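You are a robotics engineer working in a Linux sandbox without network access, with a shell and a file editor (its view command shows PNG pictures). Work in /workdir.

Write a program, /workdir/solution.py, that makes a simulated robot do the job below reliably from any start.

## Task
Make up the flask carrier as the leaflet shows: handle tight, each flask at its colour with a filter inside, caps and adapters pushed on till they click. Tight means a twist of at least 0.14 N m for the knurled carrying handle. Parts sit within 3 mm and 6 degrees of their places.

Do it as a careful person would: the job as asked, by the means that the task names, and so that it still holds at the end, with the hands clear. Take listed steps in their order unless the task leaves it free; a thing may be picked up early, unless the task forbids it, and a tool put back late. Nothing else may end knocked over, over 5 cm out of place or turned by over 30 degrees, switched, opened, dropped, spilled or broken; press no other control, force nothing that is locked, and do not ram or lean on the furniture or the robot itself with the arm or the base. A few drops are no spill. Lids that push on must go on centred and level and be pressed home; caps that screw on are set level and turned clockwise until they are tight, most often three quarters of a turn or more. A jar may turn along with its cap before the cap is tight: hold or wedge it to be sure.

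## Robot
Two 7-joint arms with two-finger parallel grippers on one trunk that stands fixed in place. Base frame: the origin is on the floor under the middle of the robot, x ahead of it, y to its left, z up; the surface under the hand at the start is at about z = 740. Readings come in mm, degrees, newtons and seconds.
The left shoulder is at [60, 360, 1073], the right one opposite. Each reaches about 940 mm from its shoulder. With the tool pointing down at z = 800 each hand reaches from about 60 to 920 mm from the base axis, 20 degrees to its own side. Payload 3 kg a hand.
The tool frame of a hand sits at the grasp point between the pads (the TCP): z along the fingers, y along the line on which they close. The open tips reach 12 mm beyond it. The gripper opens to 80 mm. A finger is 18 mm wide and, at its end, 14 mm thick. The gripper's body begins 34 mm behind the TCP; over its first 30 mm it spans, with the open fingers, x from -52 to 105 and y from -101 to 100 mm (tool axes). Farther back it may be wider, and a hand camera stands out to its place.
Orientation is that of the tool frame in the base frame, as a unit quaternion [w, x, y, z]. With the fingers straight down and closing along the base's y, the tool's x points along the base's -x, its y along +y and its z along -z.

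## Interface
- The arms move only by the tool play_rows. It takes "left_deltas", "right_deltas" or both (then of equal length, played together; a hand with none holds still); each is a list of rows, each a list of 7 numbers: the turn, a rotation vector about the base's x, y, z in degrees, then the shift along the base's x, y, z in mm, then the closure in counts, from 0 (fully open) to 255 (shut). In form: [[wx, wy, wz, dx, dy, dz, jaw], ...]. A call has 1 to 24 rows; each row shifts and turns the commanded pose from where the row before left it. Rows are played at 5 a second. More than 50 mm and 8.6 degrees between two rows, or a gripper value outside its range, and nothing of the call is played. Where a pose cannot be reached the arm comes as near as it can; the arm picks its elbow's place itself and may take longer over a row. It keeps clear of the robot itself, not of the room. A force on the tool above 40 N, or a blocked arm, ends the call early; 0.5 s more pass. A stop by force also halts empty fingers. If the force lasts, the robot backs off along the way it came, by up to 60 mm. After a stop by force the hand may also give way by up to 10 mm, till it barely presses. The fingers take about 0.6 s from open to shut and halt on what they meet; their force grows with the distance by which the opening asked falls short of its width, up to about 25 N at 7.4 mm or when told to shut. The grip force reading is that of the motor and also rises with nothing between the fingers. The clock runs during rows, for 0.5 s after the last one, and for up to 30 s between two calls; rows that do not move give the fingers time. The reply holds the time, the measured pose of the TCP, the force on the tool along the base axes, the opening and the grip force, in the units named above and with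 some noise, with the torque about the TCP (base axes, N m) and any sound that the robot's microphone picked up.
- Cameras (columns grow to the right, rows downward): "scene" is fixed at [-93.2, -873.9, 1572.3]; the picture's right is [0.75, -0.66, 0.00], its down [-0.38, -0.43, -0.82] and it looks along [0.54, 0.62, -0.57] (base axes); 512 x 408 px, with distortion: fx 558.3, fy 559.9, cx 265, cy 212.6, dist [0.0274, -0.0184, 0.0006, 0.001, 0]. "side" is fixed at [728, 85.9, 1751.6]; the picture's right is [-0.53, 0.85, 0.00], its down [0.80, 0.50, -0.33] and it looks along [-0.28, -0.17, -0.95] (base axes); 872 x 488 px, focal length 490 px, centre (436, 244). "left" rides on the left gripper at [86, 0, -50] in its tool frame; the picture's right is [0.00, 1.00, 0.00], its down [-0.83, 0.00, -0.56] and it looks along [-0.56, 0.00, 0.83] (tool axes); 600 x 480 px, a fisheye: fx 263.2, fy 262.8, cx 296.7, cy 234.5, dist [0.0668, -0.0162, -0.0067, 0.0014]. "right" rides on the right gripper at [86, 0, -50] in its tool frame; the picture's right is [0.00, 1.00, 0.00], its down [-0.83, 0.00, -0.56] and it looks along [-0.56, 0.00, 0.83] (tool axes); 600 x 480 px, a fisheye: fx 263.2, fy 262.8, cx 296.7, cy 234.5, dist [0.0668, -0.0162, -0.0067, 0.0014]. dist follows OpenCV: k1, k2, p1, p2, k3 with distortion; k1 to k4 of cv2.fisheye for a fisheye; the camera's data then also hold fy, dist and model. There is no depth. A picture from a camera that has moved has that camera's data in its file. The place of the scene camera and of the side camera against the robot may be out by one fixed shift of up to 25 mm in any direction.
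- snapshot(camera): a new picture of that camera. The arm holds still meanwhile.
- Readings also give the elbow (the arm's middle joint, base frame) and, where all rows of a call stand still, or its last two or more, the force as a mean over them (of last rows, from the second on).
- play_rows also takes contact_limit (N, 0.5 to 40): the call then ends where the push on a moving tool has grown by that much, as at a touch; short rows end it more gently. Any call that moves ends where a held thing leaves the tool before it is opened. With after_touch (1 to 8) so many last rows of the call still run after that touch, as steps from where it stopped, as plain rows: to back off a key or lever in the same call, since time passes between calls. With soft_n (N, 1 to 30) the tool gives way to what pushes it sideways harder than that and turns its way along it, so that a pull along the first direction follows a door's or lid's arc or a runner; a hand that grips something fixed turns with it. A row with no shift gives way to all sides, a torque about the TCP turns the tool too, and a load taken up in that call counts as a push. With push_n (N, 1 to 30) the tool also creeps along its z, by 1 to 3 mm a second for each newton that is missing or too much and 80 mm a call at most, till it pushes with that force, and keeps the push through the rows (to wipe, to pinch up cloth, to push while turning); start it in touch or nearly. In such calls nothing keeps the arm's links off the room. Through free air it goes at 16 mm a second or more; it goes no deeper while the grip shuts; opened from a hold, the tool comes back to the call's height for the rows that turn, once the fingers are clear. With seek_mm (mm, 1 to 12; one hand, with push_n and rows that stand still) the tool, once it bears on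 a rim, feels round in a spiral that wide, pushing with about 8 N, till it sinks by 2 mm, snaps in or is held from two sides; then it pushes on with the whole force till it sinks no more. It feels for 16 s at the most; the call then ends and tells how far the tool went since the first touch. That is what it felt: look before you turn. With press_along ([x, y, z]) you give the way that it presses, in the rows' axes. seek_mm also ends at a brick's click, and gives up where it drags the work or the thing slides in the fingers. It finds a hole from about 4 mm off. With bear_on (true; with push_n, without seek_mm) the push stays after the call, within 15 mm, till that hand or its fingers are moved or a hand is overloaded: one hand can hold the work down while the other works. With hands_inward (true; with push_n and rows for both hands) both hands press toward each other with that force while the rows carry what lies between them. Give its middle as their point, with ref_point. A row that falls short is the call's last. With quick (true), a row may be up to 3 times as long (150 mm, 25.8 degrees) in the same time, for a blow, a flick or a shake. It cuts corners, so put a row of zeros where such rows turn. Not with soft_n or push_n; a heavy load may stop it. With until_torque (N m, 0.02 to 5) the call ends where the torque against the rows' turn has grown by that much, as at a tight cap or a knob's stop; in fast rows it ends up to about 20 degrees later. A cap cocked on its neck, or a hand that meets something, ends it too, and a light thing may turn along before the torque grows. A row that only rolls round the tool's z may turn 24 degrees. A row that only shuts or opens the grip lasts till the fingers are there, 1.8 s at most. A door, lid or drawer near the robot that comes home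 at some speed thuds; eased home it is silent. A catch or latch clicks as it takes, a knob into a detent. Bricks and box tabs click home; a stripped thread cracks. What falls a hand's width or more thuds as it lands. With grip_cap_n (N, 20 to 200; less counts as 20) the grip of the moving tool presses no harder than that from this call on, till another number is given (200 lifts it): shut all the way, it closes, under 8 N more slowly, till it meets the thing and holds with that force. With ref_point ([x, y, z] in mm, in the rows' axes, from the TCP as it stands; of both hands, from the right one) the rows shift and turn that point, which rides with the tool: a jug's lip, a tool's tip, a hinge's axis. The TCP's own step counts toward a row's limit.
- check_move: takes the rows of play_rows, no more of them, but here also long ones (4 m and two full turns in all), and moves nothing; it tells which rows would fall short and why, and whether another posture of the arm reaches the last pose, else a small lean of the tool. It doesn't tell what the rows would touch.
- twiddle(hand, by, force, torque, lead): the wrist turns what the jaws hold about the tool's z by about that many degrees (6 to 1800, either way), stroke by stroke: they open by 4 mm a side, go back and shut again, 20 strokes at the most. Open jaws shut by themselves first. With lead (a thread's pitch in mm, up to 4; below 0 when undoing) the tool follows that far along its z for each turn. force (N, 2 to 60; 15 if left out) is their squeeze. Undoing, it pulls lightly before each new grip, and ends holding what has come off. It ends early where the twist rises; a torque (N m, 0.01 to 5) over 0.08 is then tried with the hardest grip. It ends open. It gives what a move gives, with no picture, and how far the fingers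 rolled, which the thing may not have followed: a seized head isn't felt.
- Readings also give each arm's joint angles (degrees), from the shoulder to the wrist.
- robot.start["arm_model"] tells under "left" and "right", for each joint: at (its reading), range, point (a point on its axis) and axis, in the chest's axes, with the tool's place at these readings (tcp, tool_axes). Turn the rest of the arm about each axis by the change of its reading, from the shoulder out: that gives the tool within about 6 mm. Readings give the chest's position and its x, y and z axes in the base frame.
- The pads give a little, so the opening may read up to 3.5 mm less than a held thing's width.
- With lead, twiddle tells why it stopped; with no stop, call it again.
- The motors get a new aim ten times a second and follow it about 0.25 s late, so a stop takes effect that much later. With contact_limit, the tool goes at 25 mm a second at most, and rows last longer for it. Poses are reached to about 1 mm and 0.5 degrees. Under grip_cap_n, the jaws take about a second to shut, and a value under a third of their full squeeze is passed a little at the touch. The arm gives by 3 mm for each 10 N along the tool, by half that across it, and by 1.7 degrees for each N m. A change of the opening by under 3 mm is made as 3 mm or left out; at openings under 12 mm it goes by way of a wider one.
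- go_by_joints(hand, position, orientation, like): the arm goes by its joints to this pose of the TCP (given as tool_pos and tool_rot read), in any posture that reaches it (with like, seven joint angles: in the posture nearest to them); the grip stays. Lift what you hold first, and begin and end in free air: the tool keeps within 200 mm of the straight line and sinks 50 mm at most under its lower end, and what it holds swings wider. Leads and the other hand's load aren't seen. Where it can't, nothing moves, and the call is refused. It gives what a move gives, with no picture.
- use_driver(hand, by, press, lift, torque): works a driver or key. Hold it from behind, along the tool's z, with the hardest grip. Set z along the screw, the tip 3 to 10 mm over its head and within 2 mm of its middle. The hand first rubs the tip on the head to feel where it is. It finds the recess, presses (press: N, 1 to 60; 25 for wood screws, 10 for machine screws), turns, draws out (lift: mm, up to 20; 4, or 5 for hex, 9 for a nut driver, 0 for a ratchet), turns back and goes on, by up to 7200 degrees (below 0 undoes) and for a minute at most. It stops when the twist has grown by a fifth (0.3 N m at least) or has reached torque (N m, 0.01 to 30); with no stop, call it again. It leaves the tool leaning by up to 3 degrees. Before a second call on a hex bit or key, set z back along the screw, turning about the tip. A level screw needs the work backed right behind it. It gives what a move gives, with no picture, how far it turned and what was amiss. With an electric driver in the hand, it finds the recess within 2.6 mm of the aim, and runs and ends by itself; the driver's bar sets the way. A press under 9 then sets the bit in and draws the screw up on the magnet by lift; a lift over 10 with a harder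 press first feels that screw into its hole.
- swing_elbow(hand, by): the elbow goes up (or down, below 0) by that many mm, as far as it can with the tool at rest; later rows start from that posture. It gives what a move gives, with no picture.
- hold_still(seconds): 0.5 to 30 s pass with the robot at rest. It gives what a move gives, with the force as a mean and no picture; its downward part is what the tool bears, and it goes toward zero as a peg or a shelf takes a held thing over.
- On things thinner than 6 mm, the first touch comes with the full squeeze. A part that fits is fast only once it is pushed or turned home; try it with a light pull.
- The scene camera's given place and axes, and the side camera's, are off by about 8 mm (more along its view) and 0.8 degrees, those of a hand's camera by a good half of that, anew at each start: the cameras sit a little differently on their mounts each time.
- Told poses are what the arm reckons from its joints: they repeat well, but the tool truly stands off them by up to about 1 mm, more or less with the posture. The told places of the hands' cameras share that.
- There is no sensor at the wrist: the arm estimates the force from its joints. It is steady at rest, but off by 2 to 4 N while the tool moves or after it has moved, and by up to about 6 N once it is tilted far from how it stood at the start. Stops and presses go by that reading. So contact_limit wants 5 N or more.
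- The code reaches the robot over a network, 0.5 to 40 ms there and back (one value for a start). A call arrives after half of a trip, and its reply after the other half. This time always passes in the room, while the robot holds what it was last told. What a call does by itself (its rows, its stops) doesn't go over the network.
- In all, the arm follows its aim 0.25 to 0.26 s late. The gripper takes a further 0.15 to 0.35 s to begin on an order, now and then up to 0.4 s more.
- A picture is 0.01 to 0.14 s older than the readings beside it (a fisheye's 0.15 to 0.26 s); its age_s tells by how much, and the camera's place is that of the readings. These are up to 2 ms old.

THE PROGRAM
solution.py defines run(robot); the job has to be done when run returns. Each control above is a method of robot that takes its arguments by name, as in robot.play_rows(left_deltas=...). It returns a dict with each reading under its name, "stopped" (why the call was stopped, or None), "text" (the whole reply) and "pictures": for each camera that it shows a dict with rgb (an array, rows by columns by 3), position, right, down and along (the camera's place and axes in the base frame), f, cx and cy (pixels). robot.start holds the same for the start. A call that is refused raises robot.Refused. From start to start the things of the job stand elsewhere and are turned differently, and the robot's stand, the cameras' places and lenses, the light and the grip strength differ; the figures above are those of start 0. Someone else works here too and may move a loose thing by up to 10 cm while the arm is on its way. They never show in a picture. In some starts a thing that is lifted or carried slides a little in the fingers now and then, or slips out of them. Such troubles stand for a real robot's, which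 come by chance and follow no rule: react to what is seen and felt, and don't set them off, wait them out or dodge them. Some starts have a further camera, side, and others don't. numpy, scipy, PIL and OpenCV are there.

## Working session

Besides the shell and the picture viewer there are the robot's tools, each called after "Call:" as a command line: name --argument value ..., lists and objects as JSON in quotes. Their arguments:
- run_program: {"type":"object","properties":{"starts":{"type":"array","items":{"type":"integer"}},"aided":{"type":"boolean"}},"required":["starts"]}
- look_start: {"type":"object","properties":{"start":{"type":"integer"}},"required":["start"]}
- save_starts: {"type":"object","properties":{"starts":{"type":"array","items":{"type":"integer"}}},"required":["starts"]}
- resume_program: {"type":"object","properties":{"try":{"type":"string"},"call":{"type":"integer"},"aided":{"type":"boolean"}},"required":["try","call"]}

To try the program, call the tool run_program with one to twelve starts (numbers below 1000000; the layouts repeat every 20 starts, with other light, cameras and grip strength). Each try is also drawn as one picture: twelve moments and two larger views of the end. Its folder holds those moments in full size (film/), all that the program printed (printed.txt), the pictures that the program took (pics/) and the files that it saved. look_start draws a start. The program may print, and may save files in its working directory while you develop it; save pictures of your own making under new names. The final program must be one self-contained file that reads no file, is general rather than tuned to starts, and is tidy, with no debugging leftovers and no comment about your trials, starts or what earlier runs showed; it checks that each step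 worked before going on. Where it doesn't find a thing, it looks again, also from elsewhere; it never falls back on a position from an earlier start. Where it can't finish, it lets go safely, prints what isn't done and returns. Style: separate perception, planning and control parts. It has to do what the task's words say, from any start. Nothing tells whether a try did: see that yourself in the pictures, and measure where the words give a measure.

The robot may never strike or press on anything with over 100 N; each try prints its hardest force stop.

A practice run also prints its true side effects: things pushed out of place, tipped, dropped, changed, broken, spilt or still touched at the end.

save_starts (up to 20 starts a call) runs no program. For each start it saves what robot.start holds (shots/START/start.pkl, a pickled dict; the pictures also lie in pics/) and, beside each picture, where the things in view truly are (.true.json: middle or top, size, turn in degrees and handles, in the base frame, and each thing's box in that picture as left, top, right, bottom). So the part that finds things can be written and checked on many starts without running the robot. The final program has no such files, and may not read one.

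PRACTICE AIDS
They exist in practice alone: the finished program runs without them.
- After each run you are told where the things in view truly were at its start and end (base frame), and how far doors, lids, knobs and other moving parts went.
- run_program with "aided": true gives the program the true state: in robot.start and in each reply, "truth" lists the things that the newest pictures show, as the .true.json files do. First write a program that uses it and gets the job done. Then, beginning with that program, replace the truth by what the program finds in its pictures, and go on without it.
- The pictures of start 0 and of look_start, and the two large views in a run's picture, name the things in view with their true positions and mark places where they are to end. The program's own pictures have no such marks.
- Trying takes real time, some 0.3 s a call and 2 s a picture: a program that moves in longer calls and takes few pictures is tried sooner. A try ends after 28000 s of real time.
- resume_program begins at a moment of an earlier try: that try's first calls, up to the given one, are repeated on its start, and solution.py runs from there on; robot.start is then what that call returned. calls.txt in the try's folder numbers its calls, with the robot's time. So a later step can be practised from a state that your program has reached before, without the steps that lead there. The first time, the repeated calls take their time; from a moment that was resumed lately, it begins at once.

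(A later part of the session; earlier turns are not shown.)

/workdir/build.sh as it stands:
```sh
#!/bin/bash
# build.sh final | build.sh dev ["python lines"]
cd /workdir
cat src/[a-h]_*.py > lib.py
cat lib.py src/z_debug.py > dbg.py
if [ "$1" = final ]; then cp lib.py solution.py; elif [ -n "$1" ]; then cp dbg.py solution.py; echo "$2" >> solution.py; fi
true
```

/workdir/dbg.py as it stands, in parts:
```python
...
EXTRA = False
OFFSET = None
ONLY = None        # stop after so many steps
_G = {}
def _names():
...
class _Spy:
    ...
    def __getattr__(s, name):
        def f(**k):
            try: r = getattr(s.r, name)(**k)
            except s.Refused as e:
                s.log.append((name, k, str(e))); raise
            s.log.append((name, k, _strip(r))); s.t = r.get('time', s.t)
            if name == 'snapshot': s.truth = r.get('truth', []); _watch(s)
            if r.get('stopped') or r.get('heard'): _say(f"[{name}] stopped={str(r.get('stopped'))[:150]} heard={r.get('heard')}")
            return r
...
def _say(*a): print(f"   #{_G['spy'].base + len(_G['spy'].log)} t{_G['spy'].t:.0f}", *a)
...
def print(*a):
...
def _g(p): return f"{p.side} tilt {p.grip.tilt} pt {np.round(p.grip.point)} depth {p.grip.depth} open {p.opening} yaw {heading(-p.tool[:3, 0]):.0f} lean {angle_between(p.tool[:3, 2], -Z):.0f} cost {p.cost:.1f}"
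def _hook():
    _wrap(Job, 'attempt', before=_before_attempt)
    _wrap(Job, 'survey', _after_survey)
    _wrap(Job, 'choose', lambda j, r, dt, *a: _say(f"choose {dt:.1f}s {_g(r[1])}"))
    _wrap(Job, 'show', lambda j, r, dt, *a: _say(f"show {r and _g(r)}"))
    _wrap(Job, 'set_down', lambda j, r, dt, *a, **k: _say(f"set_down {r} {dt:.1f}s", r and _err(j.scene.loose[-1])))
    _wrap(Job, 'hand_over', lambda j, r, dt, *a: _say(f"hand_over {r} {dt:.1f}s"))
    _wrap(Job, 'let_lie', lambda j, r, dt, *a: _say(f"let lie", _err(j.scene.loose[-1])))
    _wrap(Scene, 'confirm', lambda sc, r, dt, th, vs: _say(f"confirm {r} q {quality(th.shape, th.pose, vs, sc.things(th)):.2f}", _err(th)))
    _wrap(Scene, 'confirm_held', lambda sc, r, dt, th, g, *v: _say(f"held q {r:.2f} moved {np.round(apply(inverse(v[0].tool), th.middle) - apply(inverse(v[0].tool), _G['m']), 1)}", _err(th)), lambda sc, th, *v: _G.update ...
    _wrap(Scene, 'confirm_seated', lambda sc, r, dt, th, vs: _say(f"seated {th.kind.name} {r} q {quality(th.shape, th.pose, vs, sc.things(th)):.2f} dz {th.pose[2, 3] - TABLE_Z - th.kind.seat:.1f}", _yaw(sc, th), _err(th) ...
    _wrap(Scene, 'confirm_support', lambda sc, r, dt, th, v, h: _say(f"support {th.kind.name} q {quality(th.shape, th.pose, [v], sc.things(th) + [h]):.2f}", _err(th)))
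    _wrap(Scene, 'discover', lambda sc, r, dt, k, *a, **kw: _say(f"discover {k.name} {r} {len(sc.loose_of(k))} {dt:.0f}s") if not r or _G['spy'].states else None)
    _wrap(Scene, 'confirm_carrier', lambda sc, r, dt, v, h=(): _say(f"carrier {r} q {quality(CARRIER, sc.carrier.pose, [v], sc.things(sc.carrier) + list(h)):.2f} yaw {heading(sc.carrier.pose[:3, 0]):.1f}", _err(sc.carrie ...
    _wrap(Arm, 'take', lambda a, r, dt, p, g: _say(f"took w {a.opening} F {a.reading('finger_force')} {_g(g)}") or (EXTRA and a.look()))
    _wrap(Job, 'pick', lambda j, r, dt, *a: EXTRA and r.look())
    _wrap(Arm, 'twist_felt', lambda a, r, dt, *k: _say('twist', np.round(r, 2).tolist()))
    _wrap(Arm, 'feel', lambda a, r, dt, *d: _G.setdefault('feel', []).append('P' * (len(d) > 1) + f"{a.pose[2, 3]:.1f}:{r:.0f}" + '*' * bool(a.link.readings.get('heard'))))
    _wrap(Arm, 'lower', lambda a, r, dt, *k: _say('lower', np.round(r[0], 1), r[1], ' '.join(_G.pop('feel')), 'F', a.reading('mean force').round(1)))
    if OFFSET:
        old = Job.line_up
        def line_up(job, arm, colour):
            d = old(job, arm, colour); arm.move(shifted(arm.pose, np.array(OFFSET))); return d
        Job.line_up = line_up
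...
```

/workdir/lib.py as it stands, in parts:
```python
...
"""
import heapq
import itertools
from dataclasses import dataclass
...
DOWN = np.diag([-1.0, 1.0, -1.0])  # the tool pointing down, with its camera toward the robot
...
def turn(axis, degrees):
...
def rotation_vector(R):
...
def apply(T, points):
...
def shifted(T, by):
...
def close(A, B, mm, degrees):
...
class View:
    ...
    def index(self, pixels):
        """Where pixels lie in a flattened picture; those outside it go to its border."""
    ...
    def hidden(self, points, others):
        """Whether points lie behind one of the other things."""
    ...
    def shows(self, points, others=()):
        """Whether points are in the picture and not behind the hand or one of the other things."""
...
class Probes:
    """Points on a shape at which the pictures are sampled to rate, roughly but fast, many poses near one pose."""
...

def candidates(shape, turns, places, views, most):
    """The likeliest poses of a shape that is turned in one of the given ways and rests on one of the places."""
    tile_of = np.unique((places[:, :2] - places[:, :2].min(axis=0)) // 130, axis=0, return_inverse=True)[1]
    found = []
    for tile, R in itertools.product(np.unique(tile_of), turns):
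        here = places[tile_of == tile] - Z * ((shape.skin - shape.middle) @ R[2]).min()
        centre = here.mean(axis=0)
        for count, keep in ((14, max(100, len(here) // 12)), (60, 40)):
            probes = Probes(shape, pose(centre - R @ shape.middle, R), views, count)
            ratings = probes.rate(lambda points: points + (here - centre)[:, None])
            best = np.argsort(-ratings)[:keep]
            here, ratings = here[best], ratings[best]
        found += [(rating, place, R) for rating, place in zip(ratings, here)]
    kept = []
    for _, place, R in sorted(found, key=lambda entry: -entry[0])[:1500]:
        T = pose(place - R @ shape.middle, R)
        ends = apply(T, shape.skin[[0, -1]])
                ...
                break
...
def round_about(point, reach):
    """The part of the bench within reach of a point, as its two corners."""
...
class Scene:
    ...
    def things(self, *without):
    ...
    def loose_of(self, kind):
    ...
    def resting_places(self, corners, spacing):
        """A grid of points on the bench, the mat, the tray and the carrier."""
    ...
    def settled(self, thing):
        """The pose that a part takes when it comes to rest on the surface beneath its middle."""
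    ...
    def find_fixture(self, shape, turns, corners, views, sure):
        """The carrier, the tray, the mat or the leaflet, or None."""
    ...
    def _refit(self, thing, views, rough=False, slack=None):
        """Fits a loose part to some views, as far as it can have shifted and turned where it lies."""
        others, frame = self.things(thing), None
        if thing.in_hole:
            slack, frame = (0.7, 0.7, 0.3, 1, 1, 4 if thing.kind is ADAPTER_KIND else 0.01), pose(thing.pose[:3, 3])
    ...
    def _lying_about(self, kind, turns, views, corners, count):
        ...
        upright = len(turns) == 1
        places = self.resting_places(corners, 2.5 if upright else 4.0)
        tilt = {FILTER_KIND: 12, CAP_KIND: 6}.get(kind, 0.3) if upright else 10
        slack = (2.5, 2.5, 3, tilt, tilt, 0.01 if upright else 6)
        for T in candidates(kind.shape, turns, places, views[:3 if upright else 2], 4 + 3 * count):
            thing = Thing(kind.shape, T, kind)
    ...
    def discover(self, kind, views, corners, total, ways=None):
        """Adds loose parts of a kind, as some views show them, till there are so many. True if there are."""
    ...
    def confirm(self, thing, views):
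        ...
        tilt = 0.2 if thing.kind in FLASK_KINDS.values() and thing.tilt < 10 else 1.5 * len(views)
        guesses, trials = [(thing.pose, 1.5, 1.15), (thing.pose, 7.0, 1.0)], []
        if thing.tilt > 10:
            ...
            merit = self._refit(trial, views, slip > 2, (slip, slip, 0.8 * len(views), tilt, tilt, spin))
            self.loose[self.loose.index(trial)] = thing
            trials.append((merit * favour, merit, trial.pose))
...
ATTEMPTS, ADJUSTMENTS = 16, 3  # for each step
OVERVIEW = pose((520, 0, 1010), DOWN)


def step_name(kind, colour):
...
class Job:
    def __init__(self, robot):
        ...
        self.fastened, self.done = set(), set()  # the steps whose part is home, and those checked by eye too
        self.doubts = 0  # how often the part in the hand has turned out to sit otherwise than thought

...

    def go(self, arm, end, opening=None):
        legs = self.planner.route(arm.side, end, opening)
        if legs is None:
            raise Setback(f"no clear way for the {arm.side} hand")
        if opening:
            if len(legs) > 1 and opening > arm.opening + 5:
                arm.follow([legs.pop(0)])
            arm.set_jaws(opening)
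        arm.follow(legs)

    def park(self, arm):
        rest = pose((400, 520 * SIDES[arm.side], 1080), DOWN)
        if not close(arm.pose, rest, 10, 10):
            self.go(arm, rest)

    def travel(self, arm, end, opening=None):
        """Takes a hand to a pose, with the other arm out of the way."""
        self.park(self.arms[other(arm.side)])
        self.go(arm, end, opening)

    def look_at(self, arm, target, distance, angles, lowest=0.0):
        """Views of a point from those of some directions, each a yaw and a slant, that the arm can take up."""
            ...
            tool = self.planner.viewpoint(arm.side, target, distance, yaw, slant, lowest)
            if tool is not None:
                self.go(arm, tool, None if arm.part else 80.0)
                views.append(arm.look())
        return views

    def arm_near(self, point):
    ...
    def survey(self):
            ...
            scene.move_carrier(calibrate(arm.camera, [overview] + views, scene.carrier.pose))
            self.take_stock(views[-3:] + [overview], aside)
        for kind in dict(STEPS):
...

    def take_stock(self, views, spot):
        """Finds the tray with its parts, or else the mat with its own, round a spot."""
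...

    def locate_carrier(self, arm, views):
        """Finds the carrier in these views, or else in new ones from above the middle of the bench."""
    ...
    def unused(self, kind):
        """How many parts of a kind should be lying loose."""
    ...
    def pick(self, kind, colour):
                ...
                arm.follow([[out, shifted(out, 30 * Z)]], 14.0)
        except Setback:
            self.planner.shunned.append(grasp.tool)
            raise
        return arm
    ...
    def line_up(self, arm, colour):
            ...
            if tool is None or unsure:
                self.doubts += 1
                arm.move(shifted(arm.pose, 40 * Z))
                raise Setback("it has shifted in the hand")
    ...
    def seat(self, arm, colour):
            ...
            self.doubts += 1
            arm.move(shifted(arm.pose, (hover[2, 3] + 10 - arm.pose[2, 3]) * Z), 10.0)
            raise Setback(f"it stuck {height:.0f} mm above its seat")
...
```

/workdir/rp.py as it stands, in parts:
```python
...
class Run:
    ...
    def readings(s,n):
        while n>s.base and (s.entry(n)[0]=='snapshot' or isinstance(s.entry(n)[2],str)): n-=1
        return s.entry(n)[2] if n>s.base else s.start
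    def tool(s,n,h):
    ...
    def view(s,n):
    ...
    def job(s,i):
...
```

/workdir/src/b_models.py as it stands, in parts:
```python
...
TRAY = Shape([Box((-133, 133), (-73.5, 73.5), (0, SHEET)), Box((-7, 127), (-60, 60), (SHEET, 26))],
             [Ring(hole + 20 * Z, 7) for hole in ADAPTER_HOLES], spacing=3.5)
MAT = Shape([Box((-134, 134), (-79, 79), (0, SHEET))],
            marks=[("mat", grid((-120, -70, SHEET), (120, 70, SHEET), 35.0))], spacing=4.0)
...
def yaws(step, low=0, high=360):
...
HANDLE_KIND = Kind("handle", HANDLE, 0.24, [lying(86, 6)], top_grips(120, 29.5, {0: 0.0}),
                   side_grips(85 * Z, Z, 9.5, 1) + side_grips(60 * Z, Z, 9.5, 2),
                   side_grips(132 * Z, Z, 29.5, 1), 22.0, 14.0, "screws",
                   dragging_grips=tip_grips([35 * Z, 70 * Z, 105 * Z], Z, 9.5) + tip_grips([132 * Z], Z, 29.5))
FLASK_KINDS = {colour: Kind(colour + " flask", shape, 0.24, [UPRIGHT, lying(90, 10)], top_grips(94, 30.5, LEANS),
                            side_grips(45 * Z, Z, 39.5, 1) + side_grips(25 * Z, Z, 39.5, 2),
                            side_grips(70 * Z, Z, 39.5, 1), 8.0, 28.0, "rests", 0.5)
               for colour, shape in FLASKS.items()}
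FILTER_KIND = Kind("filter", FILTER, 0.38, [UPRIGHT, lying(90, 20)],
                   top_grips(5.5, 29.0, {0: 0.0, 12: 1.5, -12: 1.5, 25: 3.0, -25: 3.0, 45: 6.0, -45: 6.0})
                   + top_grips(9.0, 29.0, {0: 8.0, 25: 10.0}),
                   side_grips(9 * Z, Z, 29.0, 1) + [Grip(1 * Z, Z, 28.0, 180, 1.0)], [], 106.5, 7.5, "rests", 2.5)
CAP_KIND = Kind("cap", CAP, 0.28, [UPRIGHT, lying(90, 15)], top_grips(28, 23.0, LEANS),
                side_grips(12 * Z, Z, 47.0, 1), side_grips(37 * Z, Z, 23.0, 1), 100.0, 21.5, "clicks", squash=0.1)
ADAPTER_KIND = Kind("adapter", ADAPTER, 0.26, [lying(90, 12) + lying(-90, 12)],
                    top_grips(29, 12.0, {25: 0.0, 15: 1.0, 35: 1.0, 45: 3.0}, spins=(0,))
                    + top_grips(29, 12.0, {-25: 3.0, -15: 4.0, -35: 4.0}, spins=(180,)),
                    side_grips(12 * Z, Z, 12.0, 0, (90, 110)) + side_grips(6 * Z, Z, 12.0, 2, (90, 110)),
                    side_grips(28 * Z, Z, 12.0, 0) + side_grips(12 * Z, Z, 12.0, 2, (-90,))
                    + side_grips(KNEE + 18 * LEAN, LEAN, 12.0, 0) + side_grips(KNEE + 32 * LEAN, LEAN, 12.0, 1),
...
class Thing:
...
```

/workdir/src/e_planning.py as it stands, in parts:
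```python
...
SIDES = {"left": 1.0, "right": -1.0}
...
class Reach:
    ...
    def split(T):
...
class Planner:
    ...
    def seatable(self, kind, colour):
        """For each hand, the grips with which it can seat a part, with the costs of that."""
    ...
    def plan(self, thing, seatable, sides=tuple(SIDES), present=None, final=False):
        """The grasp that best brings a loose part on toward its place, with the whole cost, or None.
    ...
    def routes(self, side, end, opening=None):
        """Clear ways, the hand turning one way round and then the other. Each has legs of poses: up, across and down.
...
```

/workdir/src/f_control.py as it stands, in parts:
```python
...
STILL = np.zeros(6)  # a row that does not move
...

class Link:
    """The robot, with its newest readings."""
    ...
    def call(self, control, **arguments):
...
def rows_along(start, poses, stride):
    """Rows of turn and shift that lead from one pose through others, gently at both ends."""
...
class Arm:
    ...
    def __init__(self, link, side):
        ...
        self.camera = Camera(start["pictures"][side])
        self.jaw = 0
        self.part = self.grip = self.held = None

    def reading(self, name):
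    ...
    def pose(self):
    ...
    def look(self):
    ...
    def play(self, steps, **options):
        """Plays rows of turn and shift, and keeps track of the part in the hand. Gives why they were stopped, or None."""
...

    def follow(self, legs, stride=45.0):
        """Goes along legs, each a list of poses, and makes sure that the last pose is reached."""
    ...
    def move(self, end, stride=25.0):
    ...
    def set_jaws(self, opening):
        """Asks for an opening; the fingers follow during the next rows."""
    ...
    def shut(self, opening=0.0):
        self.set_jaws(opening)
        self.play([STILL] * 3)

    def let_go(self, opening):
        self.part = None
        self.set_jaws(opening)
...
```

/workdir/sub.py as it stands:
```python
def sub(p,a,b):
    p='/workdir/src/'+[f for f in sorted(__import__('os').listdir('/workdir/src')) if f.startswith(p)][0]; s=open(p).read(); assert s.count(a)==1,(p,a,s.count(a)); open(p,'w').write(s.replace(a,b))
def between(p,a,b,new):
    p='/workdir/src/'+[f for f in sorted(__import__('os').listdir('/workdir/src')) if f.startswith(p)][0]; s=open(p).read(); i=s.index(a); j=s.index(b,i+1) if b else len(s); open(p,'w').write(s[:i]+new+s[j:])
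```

```bash
cd /workdir && cat > e2.py <<'EOF'
from sub import *
sub('a_', "import heapq\n", "import contextlib\nimport heapq\n")
# ---- control
sub('f_', '''class Link:''', '''class NoWay(Setback):
    """There is no clear way along which an arm gets to a pose."""


class Link:''')
sub('f_', '''        self.jaw = 0
''', '''        self.jaw, self.easy_posture = 0, list(self.reading("joint angles"))
''')
sub('f_', '''    def follow(self, legs, stride=45.0):''', '''    def can_follow(self, legs):
        """Whether the robot reckons that the arm, as it stands now, gets along these legs."""
        path = [self.pose] + [T for leg in legs for T in leg[::-1 - len(leg) // 20][::-1]]
        rows = [[*map(float, (*rotation_vector(B[:3, :3] @ A[:3, :3].T), *(B - A)[:3, 3])), self.jaw]
                for A, B in zip(path, path[1:])]
        return f"{self.side} hand would fall short" not in self.link.robot.check_move(**{self.side + "_deltas": rows})

    def unwind(self, end):
        """Rises to the height of a pose in free air, and goes there by its joints, into an easy posture."""
        self.play(rows_along(self.pose, [shifted(self.pose, (end[2, 3] - self.pose[2, 3]) * Z)], 35.0) + [STILL])
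        self.link.call("go_by_joints", hand=self.side, position=end[:3, 3].tolist(), like=self.easy_posture,
                       orientation=np.roll(Rotation.from_matrix(end[:3, :3]).as_quat(), 1).tolist())
        self.play([STILL])

    def follow(self, legs, stride=45.0):''')
sub('f_', 'list(self.reading("joint angles"))', 'self.reading("joint angles").tolist()')
sub('f_', '''        self.set_jaws(opening)
        self.play([STILL] * 3)

    def let_go''', '''        self.set_jaws(opening)
        if self.play([STILL] * 3):
            self.play([STILL] * 3)

    def let_go''')
# ---- job
between('g_', '    def go(self, arm, end', '    def travel(', '''    def go(self, arm, end, opening=None):
        """Takes a hand along a clear way to a pose, and gives it an opening on the way."""
        def way():
            return next(filter(arm.can_follow, self.planner.routes(arm.side, end, opening)), None)
        if not (legs := way()):
            arm.unwind(shifted(PARKED[arm.side], 50 * Z))
            if not (legs := way()):
                self.planner.shunned.append(end)
                raise NoWay(f"no clear way for the {arm.side} hand")
        if opening:
            if len(legs) > 1 and opening > arm.opening + 5:
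                arm.follow([legs.pop(0)])
            arm.set_jaws(opening)
        arm.follow(legs)

    def park(self, arm):
        if not close(arm.pose, PARKED[arm.side], 10, 10):
            self.go(arm, PARKED[arm.side])

''')
sub('g_', "OVERVIEW = pose((520, 0, 1010), DOWN)\n", "OVERVIEW = pose((520, 0, 1010), DOWN)\nPARKED = {side: pose((400, 520 * sign, 1080), DOWN) for side, sign in SIDES.items()}\n")
sub('g_', '''            if tool is not None:
                self.go(arm, tool, None if arm.part else 80.0)
                views.append(arm.look())
''', '''            if tool is not None:
                with contextlib.suppress(NoWay):
                    self.go(arm, tool, None if arm.part else 80.0)
                    views.append(arm.look())
''')
sub('g_', "self.take_stock(views[-3:] + [overview], aside)", "self.take_stock(arm, views[-3:] + [overview], aside)")
between('g_', '    def take_stock(', '    def locate_carrier', '''    def take_stock(self, arm, views, spot):
        """Finds the tray with its parts, or else the mat with its own, round a spot, and looks along its borders."""
        scene, middles = self.scene, round_about(spot, 130)
        tray = None if scene.tray else scene.find_fixture(TRAY, yaws(2.5, -20, 21), middles, views, 0.33)
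        if tray:
            scene.tray, kinds = tray, (HANDLE_KIND, ADAPTER_KIND, FILTER_KIND)
        else:
            scene.mat = scene.mat or scene.find_fixture(MAT, yaws(2.5, -20, 21), middles, views, 0.2)
            kinds = (*FLASK_KINDS.values(), CAP_KIND)
        home = (tray or scene.mat).pose if tray or scene.mat else pose(spot)
        for corner in ((110, 85, 0), (110, -85, 0), (-110, -85, 0), (-110, 85, 0)):
            views = views + self.look_at(arm, apply(home, np.array(corner)), 230, [(0, 10)], 930)
        for kind in kinds:
            scene.discover(kind, views, round_about(home[:3, 3], 210), self.unused(kind))

''')
sub('g_', '''                self.doubts += 1
                arm.move(shifted(arm.pose, 40 * Z))''', '''                arm.move(shifted(arm.pose, 40 * Z))''')
sub('g_', '''            self.doubts += 1
            arm.move(shifted(arm.pose, (hover''', '''            arm.move(shifted(arm.pose, (hover''')
sub('g_', '''        except Setback:
            if not any(arm.part for arm''', '''        except Setback:
            self.doubts += 1
            if not any(arm.part for arm''')
sub('g_', "# how often the part in the hand has turned out to sit otherwise than thought", "# how often something has gone amiss with the part in the hand")
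# ---- perception: the nearest views
sub('c_', '''def candidates(shape, turns, places, views, most):''', '''def nearest_views(views, point, count):
    """So many views, of those that have a point in the picture the nearest first."""
    return sorted(views, key=lambda view: (not view.shows(point[None])[0], np.linalg.norm(view.eye - point)))[:count]


def candidates(shape, turns, places, views, most, sights=2):''')
sub('c_', "probes = Probes(shape, pose(centre - R @ shape.middle, R), views, count)", "probes = Probes(shape, pose(centre - R @ shape.middle, R), nearest_views(views, centre, sights), count)")
sub('d_', '''        places = self.resting_places(corners, 2.5 if upright else 4.0)
''', '''        places = self.resting_places(corners, 2.5 if upright else 4.0)
        places = places[~views[0].hidden(places, [self.leaflet] if self.leaflet else [])]
''')
sub('d_', "candidates(kind.shape, turns, places, views[:3 if upright else 2], 4 + 3 * count)", "candidates(kind.shape, turns, places, views, 4 + 3 * count, 3)")
sub('d_', "        others, frame = self.things(thing), None\n", "        others, frame, views = self.things(thing), None, nearest_views(views, thing.middle, 5)\n")
between('d_', "        guesses, trials = [(thing.pose, 1.5, 1.15)", "            self.loose[self.loose.index(trial)] = thing", '''        loosely = (0.8 * len(views), tilt, tilt, spin)
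        guesses, trials = [(thing.pose, (1.5, 1.5, *loosely), 1.15), (thing.pose, (7, 7, *loosely), 1.0)], []
        if thing.tilt > 10:
            guesses.append((self.settled(thing), (3, 3, 0.2, 0.3, 0.3, spin), 1.3))
        for guess, slack, favour in guesses:
            trial = Thing(thing.shape, guess, thing.kind, thing.in_hole)
            self.loose[self.loose.index(thing)] = trial
            merit = self._refit(trial, views, slack[0] > 2, slack)
''')
sub('z_', "            if r.get('stopped') or", "            if name == 'check_move' and 'in reach' not in r['text']: _say('[check]', r['text'][:260])\n            if name == 'go_by_joints': _say('[go_by_joints]', r.get(k['hand'] + '_joint angles'), r.get(k['hand'] + '_tool_pos'))\n            if r.get('stopped') or")
sub('z_', "    if OFFSET:\n", """    if UNWIND:
        old_survey = Job.survey
        def survey(job):
            old_survey(job); a = job.arms['left']; job.go(a, pose((520, 200, 1000), turn(Z, -150) @ DOWN)); a.unwind(shifted(PARKED['left'], 50 * Z))
        Job.survey = survey
    if OFFSET:
""")
sub('z_', "OFFSET = None\n", "OFFSET = None\nUNWIND = False\n")
EOF
python3 e2.py && sed -i "s/while n>s.base and (s.entry(n)\[0\]=='snapshot'/while n>s.base and (s.entry(n)[0] in ('snapshot','check_move')/" rp.py && ./build.sh dev "ONLY=0; UNWIND=True" && python3 -c "
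from rp import *
import time
R=Run('017_start1')
for i in (15,16,18,20):
    j=R.job(i); k=ADAPTER_KIND; name=R.states[i][1]; col=name.split()[-1]
    t=time.time(); s=j.planner.seatable(k,col)
    for th in j.scene.loose_of(k):
        g=j.planner.plan(th,s); print(i,name,th.middle,round(th.tilt),g and dbg._g(g),round(time.time()-t,1))
"; grep -n "f\"{self.side}_" src/f_control.py
```

```text
15 adapter at blue [ 529.2 -402.7  755.2] 89 right tilt -90 pt [ 0. 23. 70.] depth 4 open 24.0 yaw -80 lean 6 cost 33.8 1.8
15 adapter at blue [ 655.7 -436.3  748.7] 88 right tilt -90 pt [ 0. 23. 70.] depth 7.5 open 19.0 yaw -24 lean 10 cost 42.0 4.2
15 adapter at blue [ 603.9 -265.7  750.1] 93 right tilt -90 pt [ 0. 23. 70.] depth 7.5 open 24.0 yaw -45 lean 10 cost 35.3 7.8
16 adapter at blue [ 529.2 -402.7  755.2] 89 right tilt -90 pt [ 0. 23. 70.] depth 4 open 24.0 yaw -80 lean 6 cost 33.8 1.7
16 adapter at blue [ 655.7 -436.3  748.7] 88 right tilt -90 pt [ 0. 23. 70.] depth 7.5 open 19.0 yaw -24 lean 10 cost 42.0 4.0
16 adapter at blue [ 610.5 -225.9  748. ] 90 right tilt 90 pt [ 0.  0. 12.] depth 7.5 open 30.0 yaw -180 lean 0 cost 19.1 4.1
18 adapter at blue [ 610.5 -225.9  748. ] 90 right tilt 90 pt [ 0.  0. 12.] depth 7.5 open 30.0 yaw -180 lean 0 cost 19.1 0.2
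18 adapter at blue [ 656.9 -476.1  748. ] 90 right tilt 90 pt [ 0.  0. 12.] depth 7.5 open 30.0 yaw -157 lean 0 cost 30.1 0.5
18 adapter at blue [ 507.2 -435.6  748. ] 90 right tilt 90 pt [ 0.  0. 12.] depth 7.5 open 30.0 yaw 146 lean 0 cost 19.0 0.6
20 adapter at blue [ 610.5 -225.9  748. ] 90 right tilt 90 pt [ 0.  0. 12.] depth 7.5 open 30.0 yaw -180 lean 0 cost 19.1 0.2
20 adapter at blue [ 507.2 -435.6  748. ] 90 right tilt 90 pt [ 0.  0. 12.] depth 7.5 open 30.0 yaw 146 lean 0 cost 19.0 0.3
20 adapter at blue [ 449.2 -190.7  748. ] 90 left tilt 90 pt [ 0.  0. 12.] depth 7.5 open 30.0 yaw -52 lean 0 cost 17.3 0.4
60:        return np.array(self.link.readings[f"{self.side}_{name}"], float)
```

Call:
run_program --starts '[45,40]' --aided true

```text
start 45: the program ran to its end; ended at 122 s after 72 calls; force stops 0; side effects: none; picture: runs/018_start45/film.png
truly, at the start (base frame, mm): flask carrier middle [662.0, 105.0, 758.0], turned 24.0 degrees; red-taped flask middle [754.0, 337.0, 799.0], turned -88.0 degrees; white filter insert middle [545.0, -169.0, 753.0], turned -90.0 degrees; blue-taped flask middle [688.0, 335.0, 799.0], turned -88.0 degrees; white filter insert middle [545.0, -241.0, 753.0], turned -90.0 degrees; yellow-taped flask middle [757.0, 253.0, 799.0], turned -88.0 degrees; white filter insert middle [598.0, -208.0, 753.0], turned 180.0 degrees; green-taped flask middle [691.0, 251.0, 799.0], turned -88.0 degrees; white filter insert middle [677.0, -290.0, 751.0], turned -30.0 degrees; knurled carrying handle middle [797.0, -189.0, 751.0], turned -19.0 degrees; brown rubber cap middle [551.0, 332.0, 769.0], turned -88.0 degrees; angled steel adapter middle [680.0, -163.0, 790.0], turned -90.0 degrees; brown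 rubber cap middle [553.0, 248.0, 769.0], turned -88.0 degrees; angled steel adapter middle [680.0, -247.0, 790.0], turned -90.0 degrees; brown rubber cap middle [619.0, 333.0, 769.0], turned -88.0 degrees; angled steel adapter middle [742.0, -163.0, 790.0], turned -90.0 degrees
truly, at the end (base frame, mm): flask carrier middle [662.0, 105.0, 758.0], turned 24.0 degrees; red-taped flask middle [754.0, 337.0, 799.0], turned -88.0 degrees; white filter insert middle [545.0, -169.0, 753.0], turned -90.0 degrees; blue-taped flask middle [688.0, 335.0, 799.0], turned -88.0 degrees; white filter insert middle [545.0, -241.0, 753.0], turned -90.0 degrees; yellow-taped flask middle [757.0, 253.0, 799.0], turned -88.0 degrees; white filter insert middle [598.0, -208.0, 753.0], turned 180.0 degrees; green-taped flask middle [691.0, 251.0, 799.0], turned -88.0 degrees; white filter insert middle [677.0, -290.0, 751.0], turned -30.0 degrees; knurled carrying handle middle [797.0, -189.0, 751.0], turned -19.0 degrees; brown rubber cap middle [551.0, 332.0, 769.0], turned -88.0 degrees; angled steel adapter middle [680.0, -163.0, 790.0], turned -90.0 degrees; brown rubber cap middle [553.0, 248.0, 769.0], turned -88.0 degrees; angled steel adapter middle [680.0, -247.0, 790.0], turned -90.0 degrees; brown rubber cap middle [619.0, 333.0, 769.0], turned -88.0 degrees; angled steel adapter middle [742.0, -163.0, 790.0], turned -90.0 degrees
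Stopping: enough
Not done: handle, red flask at red, blue flask at blue, yellow flask at yellow, green flask at green, filter at red, filter at blue, filter at yellow, filter at green, cap at red, cap at blue, cap at yellow, cap at green, adapter at red, adapter at blue, adapter at yellow, adapter at green

start 40: the program ran to its end; ended at 123 s after 78 calls; force stops 0; side effects: none; picture: runs/018_start40/film.png
truly, at the start (base frame, mm): flask carrier middle [567.0, 0.0, 758.0], turned 150.0 degrees; red-taped flask middle [657.0, 290.0, 799.0], turned -93.0 degrees; white filter insert middle [445.0, -219.0, 753.0], turned -90.0 degrees; blue-taped flask middle [591.0, 294.0, 799.0], turned -93.0 degrees; white filter insert middle [445.0, -291.0, 753.0], turned -90.0 degrees; yellow-taped flask middle [652.0, 206.0, 799.0], turned -93.0 degrees; white filter insert middle [505.0, -219.0, 753.0], turned -90.0 degrees; green-taped flask middle [586.0, 210.0, 799.0], turned -93.0 degrees; white filter insert middle [491.0, -339.0, 751.0], turned 56.0 degrees; knurled carrying handle middle [662.0, -255.0, 824.0], turned -90.0 degrees; brown rubber cap middle [453.0, 302.0, 769.0], turned -93.0 degrees; angled steel adapter middle [580.0, -213.0, 790.0], turned -90.0 degrees; brown rubber cap middle [448.0, 219.0, 769.0], turned -93.0 degrees; angled steel adapter middle [581.0, -344.0, 751.0], turned -93.0 degrees; brown rubber cap middle [521.0, 298.0, 769.0], turned -93.0 degrees; angled steel adapter middle [642.0, -213.0, 790.0], turned -90.0 degrees
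truly, at the end (base frame, mm): flask carrier middle [567.0, 0.0, 758.0], turned 150.0 degrees; red-taped flask middle [657.0, 290.0, 799.0], turned -93.0 degrees; white filter insert middle [445.0, -219.0, 753.0], turned -90.0 degrees; blue-taped flask middle [591.0, 294.0, 799.0], turned -93.0 degrees; white filter insert middle [445.0, -291.0, 753.0], turned -90.0 degrees; yellow-taped flask middle [652.0, 206.0, 799.0], turned -93.0 degrees; white filter insert middle [505.0, -219.0, 753.0], turned -90.0 degrees; green-taped flask middle [586.0, 210.0, 799.0], turned -93.0 degrees; white filter insert middle [491.0, -339.0, 751.0], turned 56.0 degrees; knurled carrying handle middle [662.0, -255.0, 824.0], turned -90.0 degrees; brown rubber cap middle [453.0, 302.0, 769.0], turned -93.0 degrees; angled steel adapter middle [580.0, -213.0, 790.0], turned -90.0 degrees; brown rubber cap middle [448.0, 219.0, 769.0], turned -93.0 degrees; angled steel adapter middle [581.0, -344.0, 751.0], turned -93.0 degrees; brown rubber cap middle [521.0, 298.0, 769.0], turned -93.0 degrees; angled steel adapter middle [642.0, -213.0, 790.0], turned -90.0 degrees
Stopping: enough
Not done: handle, red flask at red, blue flask at blue, yellow flask at yellow, green flask at green, filter at red, filter at blue, filter at yellow, filter at green, cap at red, cap at blue, cap at yellow, cap at green, adapter at red, adapter at blue, adapter at yellow, adapter at green
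```

```bash
cd /workdir; cat runs/018_start45/debug.txt | cut -c1-220; cat runs/018_start40/debug.txt | cut -c1-220
```

```text
   #26 t30 discover filter False 1 7s
   #63 t106 == state 0: handle
   #63 t106 survey cpu 45 {'left': [3.8, -0.1, 1.2], 'right': [0.6, -1.8, 0.4]} fixtures [[649.0, -204.0, 753.0], [654.0, 292.0, 743.0], [931.0, 17.0, 869.0]]
       carrier  at [662.6 105.  758. ] tilt 0.0 | err [ 0.6 -0.  -0. ] true tilt 0
       handle  at [ 797.  -188.3  751.2] tilt 85.8 | err [-0.   0.7  0.2] true tilt 86
       adapter hole at [ 742.5 -246.6  788.8] tilt 4.3
       adapter hole at [ 680.5 -246.4  788.6] tilt 4.4 | err [ 0.5  0.6 -1.4] true tilt 4
       adapter hole at [ 680.7 -162.3  788.9] tilt 4.3 | err [ 0.7  0.7 -1.1] true tilt 4
       adapter hole at [ 743.1 -162.   788.6] tilt 4.6 | err [ 1.1  1.  -1.4] true tilt 4
       filter  at [ 677.9 -289.6  750.1] tilt 14.1 | err [ 0.9  0.4 -0.9] true tilt 19
       red flask  at [755.2 337.  800.5] tilt 0.1 | err [1.2 0.  1.5] true tilt 0
       blue flask  at [689.3 335.5 799.8] tilt 0.0 | err [1.3 0.5 0.8] true tilt 0
       yellow flask  at [757.9 252.7 798.7] tilt 0.2 | err [ 0.9 -0.3 -0.3] true tilt 0
       green flask  at [691.8 251.5 799.5] tilt 0.1 | err [0.8 0.5 0.5] true tilt 0
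       cap  at [551.4 331.5 768.4] tilt 0.5 | err [ 0.4 -0.5 -0.6] true tilt 0
       cap  at [553.7 247.6 767.8] tilt 1.1 | err [ 0.7 -0.4 -1.2] true tilt 0
       cap  at [619.4 333.3 768.1] tilt 0.6 | err [ 0.4  0.3 -0.9] true tilt 0
       cap  at [621.7 249.3 768.1] tilt 0.6
       filter  at [ 545.4 -168.9  753.8] tilt 1.8 | err [0.4 0.1 0.8] true tilt 0
       filter  at [ 598.5 -207.5  753.8] tilt 0.5 | err [0.5 0.5 0.8] true tilt 0
       filter  at [ 545.2 -240.2  753.9] tilt 2.8 | err [0.2 0.8 0.9] true tilt 0
   #67 t117 [go_by_joints] [0.4, -35.7, -21.5, 141.6, -13.0, 72.5, -13.4] [400.0, 520.0, 1129.9]
Stopping: enough
Not done: handle, red flask at red, blue flask at blue, yellow flask at yellow, green flask at green, filter at red, filter at blue, filter at yellow, filter at green, cap at red, cap at blue, cap at yellow, cap at green
   #72 t122 end cpu 45
   #29 t33 discover adapter False 3 19s
   #69 t107 == state 0: handle
   #69 t107 survey cpu 44 {'left': [1.9, 3.3, -3.1], 'right': [0.0, 2.0, -7.4]} fixtures [[549.0, -255.0, 753.0], [552.0, 253.0, 743.0], [843.0, -14.0, 869.0]]
       carrier  at [567.3  -0.3 758. ] tilt 0.0 | err [ 0.3 -0.3  0. ] true tilt 0
       handle hole at [ 662.  -254.9  823.8] tilt 0.2 | err [ 0.   0.1 -0.2] true tilt 0
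       adapter hole at [ 580.2 -212.8  788.7] tilt 4.3 | err [ 0.2  0.2 -1.3] true tilt 4
       adapter  at [ 582.5 -341.4  752.6] tilt 89.3 | err [1.5 2.6 1.6] true tilt 90
       adapter  at [ 676.1 -325.6  748.2] tilt 90.5
       filter  at [ 445.3 -219.5  753.7] tilt 0.3 | err [ 0.3 -0.5  0.7] true tilt 0
       filter  at [ 445.3 -290.8  753.8] tilt 1.1 | err [0.3 0.2 0.8] true tilt 0
       filter  at [ 505.3 -219.6  753.4] tilt 0.8 | err [ 0.3 -0.6  0.4] true tilt 0
       filter  at [ 491.2 -339.3  750.9] tilt 14.1 | err [ 0.2 -0.3 -0.1] true tilt 19
       red flask  at [657.  289.6 798.6] tilt 0.2 | err [-0.  -0.4 -0.4] true tilt 0
       blue flask  at [591.  293.5 798.2] tilt 0.1 | err [ 0.  -0.5 -0.8] true tilt 0
       yellow flask  at [652.1 205.8 799. ] tilt 0.1 | err [ 0.1 -0.2 -0. ] true tilt 0
       green flask  at [586.2 209.5 797.9] tilt 0.1 | err [ 0.2 -0.5 -1.1] true tilt 0
       cap  at [516.1 213.6 766.7] tilt 0.1
       cap  at [448.1 218.  767.7] tilt 0.7 | err [ 0.1 -1.  -1.3] true tilt 0
       cap  at [453.1 301.6 768.2] tilt 0.1 | err [ 0.1 -0.4 -0.8] true tilt 0
       cap  at [521.1 297.7 767.1] tilt 0.5 | err [ 0.1 -0.3 -1.9] true tilt 0
       adapter hole at [ 642.3 -213.3  788.8] tilt 4.1 | err [ 0.3 -0.3 -1.2] true tilt 4
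   #73 t118 [go_by_joints] [-25.4, -33.0, 0.1, 141.9, 0.2, 71.0, -25.5] [399.8, 520.2, 1129.9]
Stopping: enough
Not done: handle, red flask at red, blue flask at blue, yellow flask at yellow, green flask at green, filter at red, filter at blue, filter at yellow, filter at green, cap at red, cap at blue, cap at yellow, cap at green
   #78 t123 end cpu 44
```

```bash
cd /workdir && python3 -c "
from rp import *
R=Run('018_start45'); print(R.snaps)
vs=[R.view(n) for n in R.snaps[:9]]
for v in vs: print(v.name,v.eye,v.tool[:3,3])
im=np.vstack([np.hstack([v.raw for v in vs[i:i+3]]) for i in (2,5)])
cv2.imwrite('v/a.png',im[:,:,::-1])
"
```

```text
[5, 8, 11, 14, 17, 20, 23, 26, 31, 34, 37, 40, 43, 46, 49, 52, 57, 60, 63]
5 [ 432.1    0.4 1058.7] [ 519.4   -0.5 1009.8]
8 [ 612.5  -34.  1007.9] [642.6  48.2 958.4]
11 [ 534.8 -186.  1029.5] [ 622.5 -187.   980.8]
14 [ 671.2 -185.5 1059.6] [ 727.4 -212.7  981. ]
17 [ 643.9 -345.9 1018.2] [ 659.4 -260.4  968.5]
20 [ 713.6 -308.3 1015. ] [ 782.2 -277.3  948.5]
23 [ 489.1 -288.9 1015. ] [ 564.4 -289.7  948.7]
26 [ 489.3 -117.3 1015. ] [ 564.4 -118.7  948.7]
31 [ 434.4    4.5 1059. ] [ 520.1    0.1 1009.7]
```

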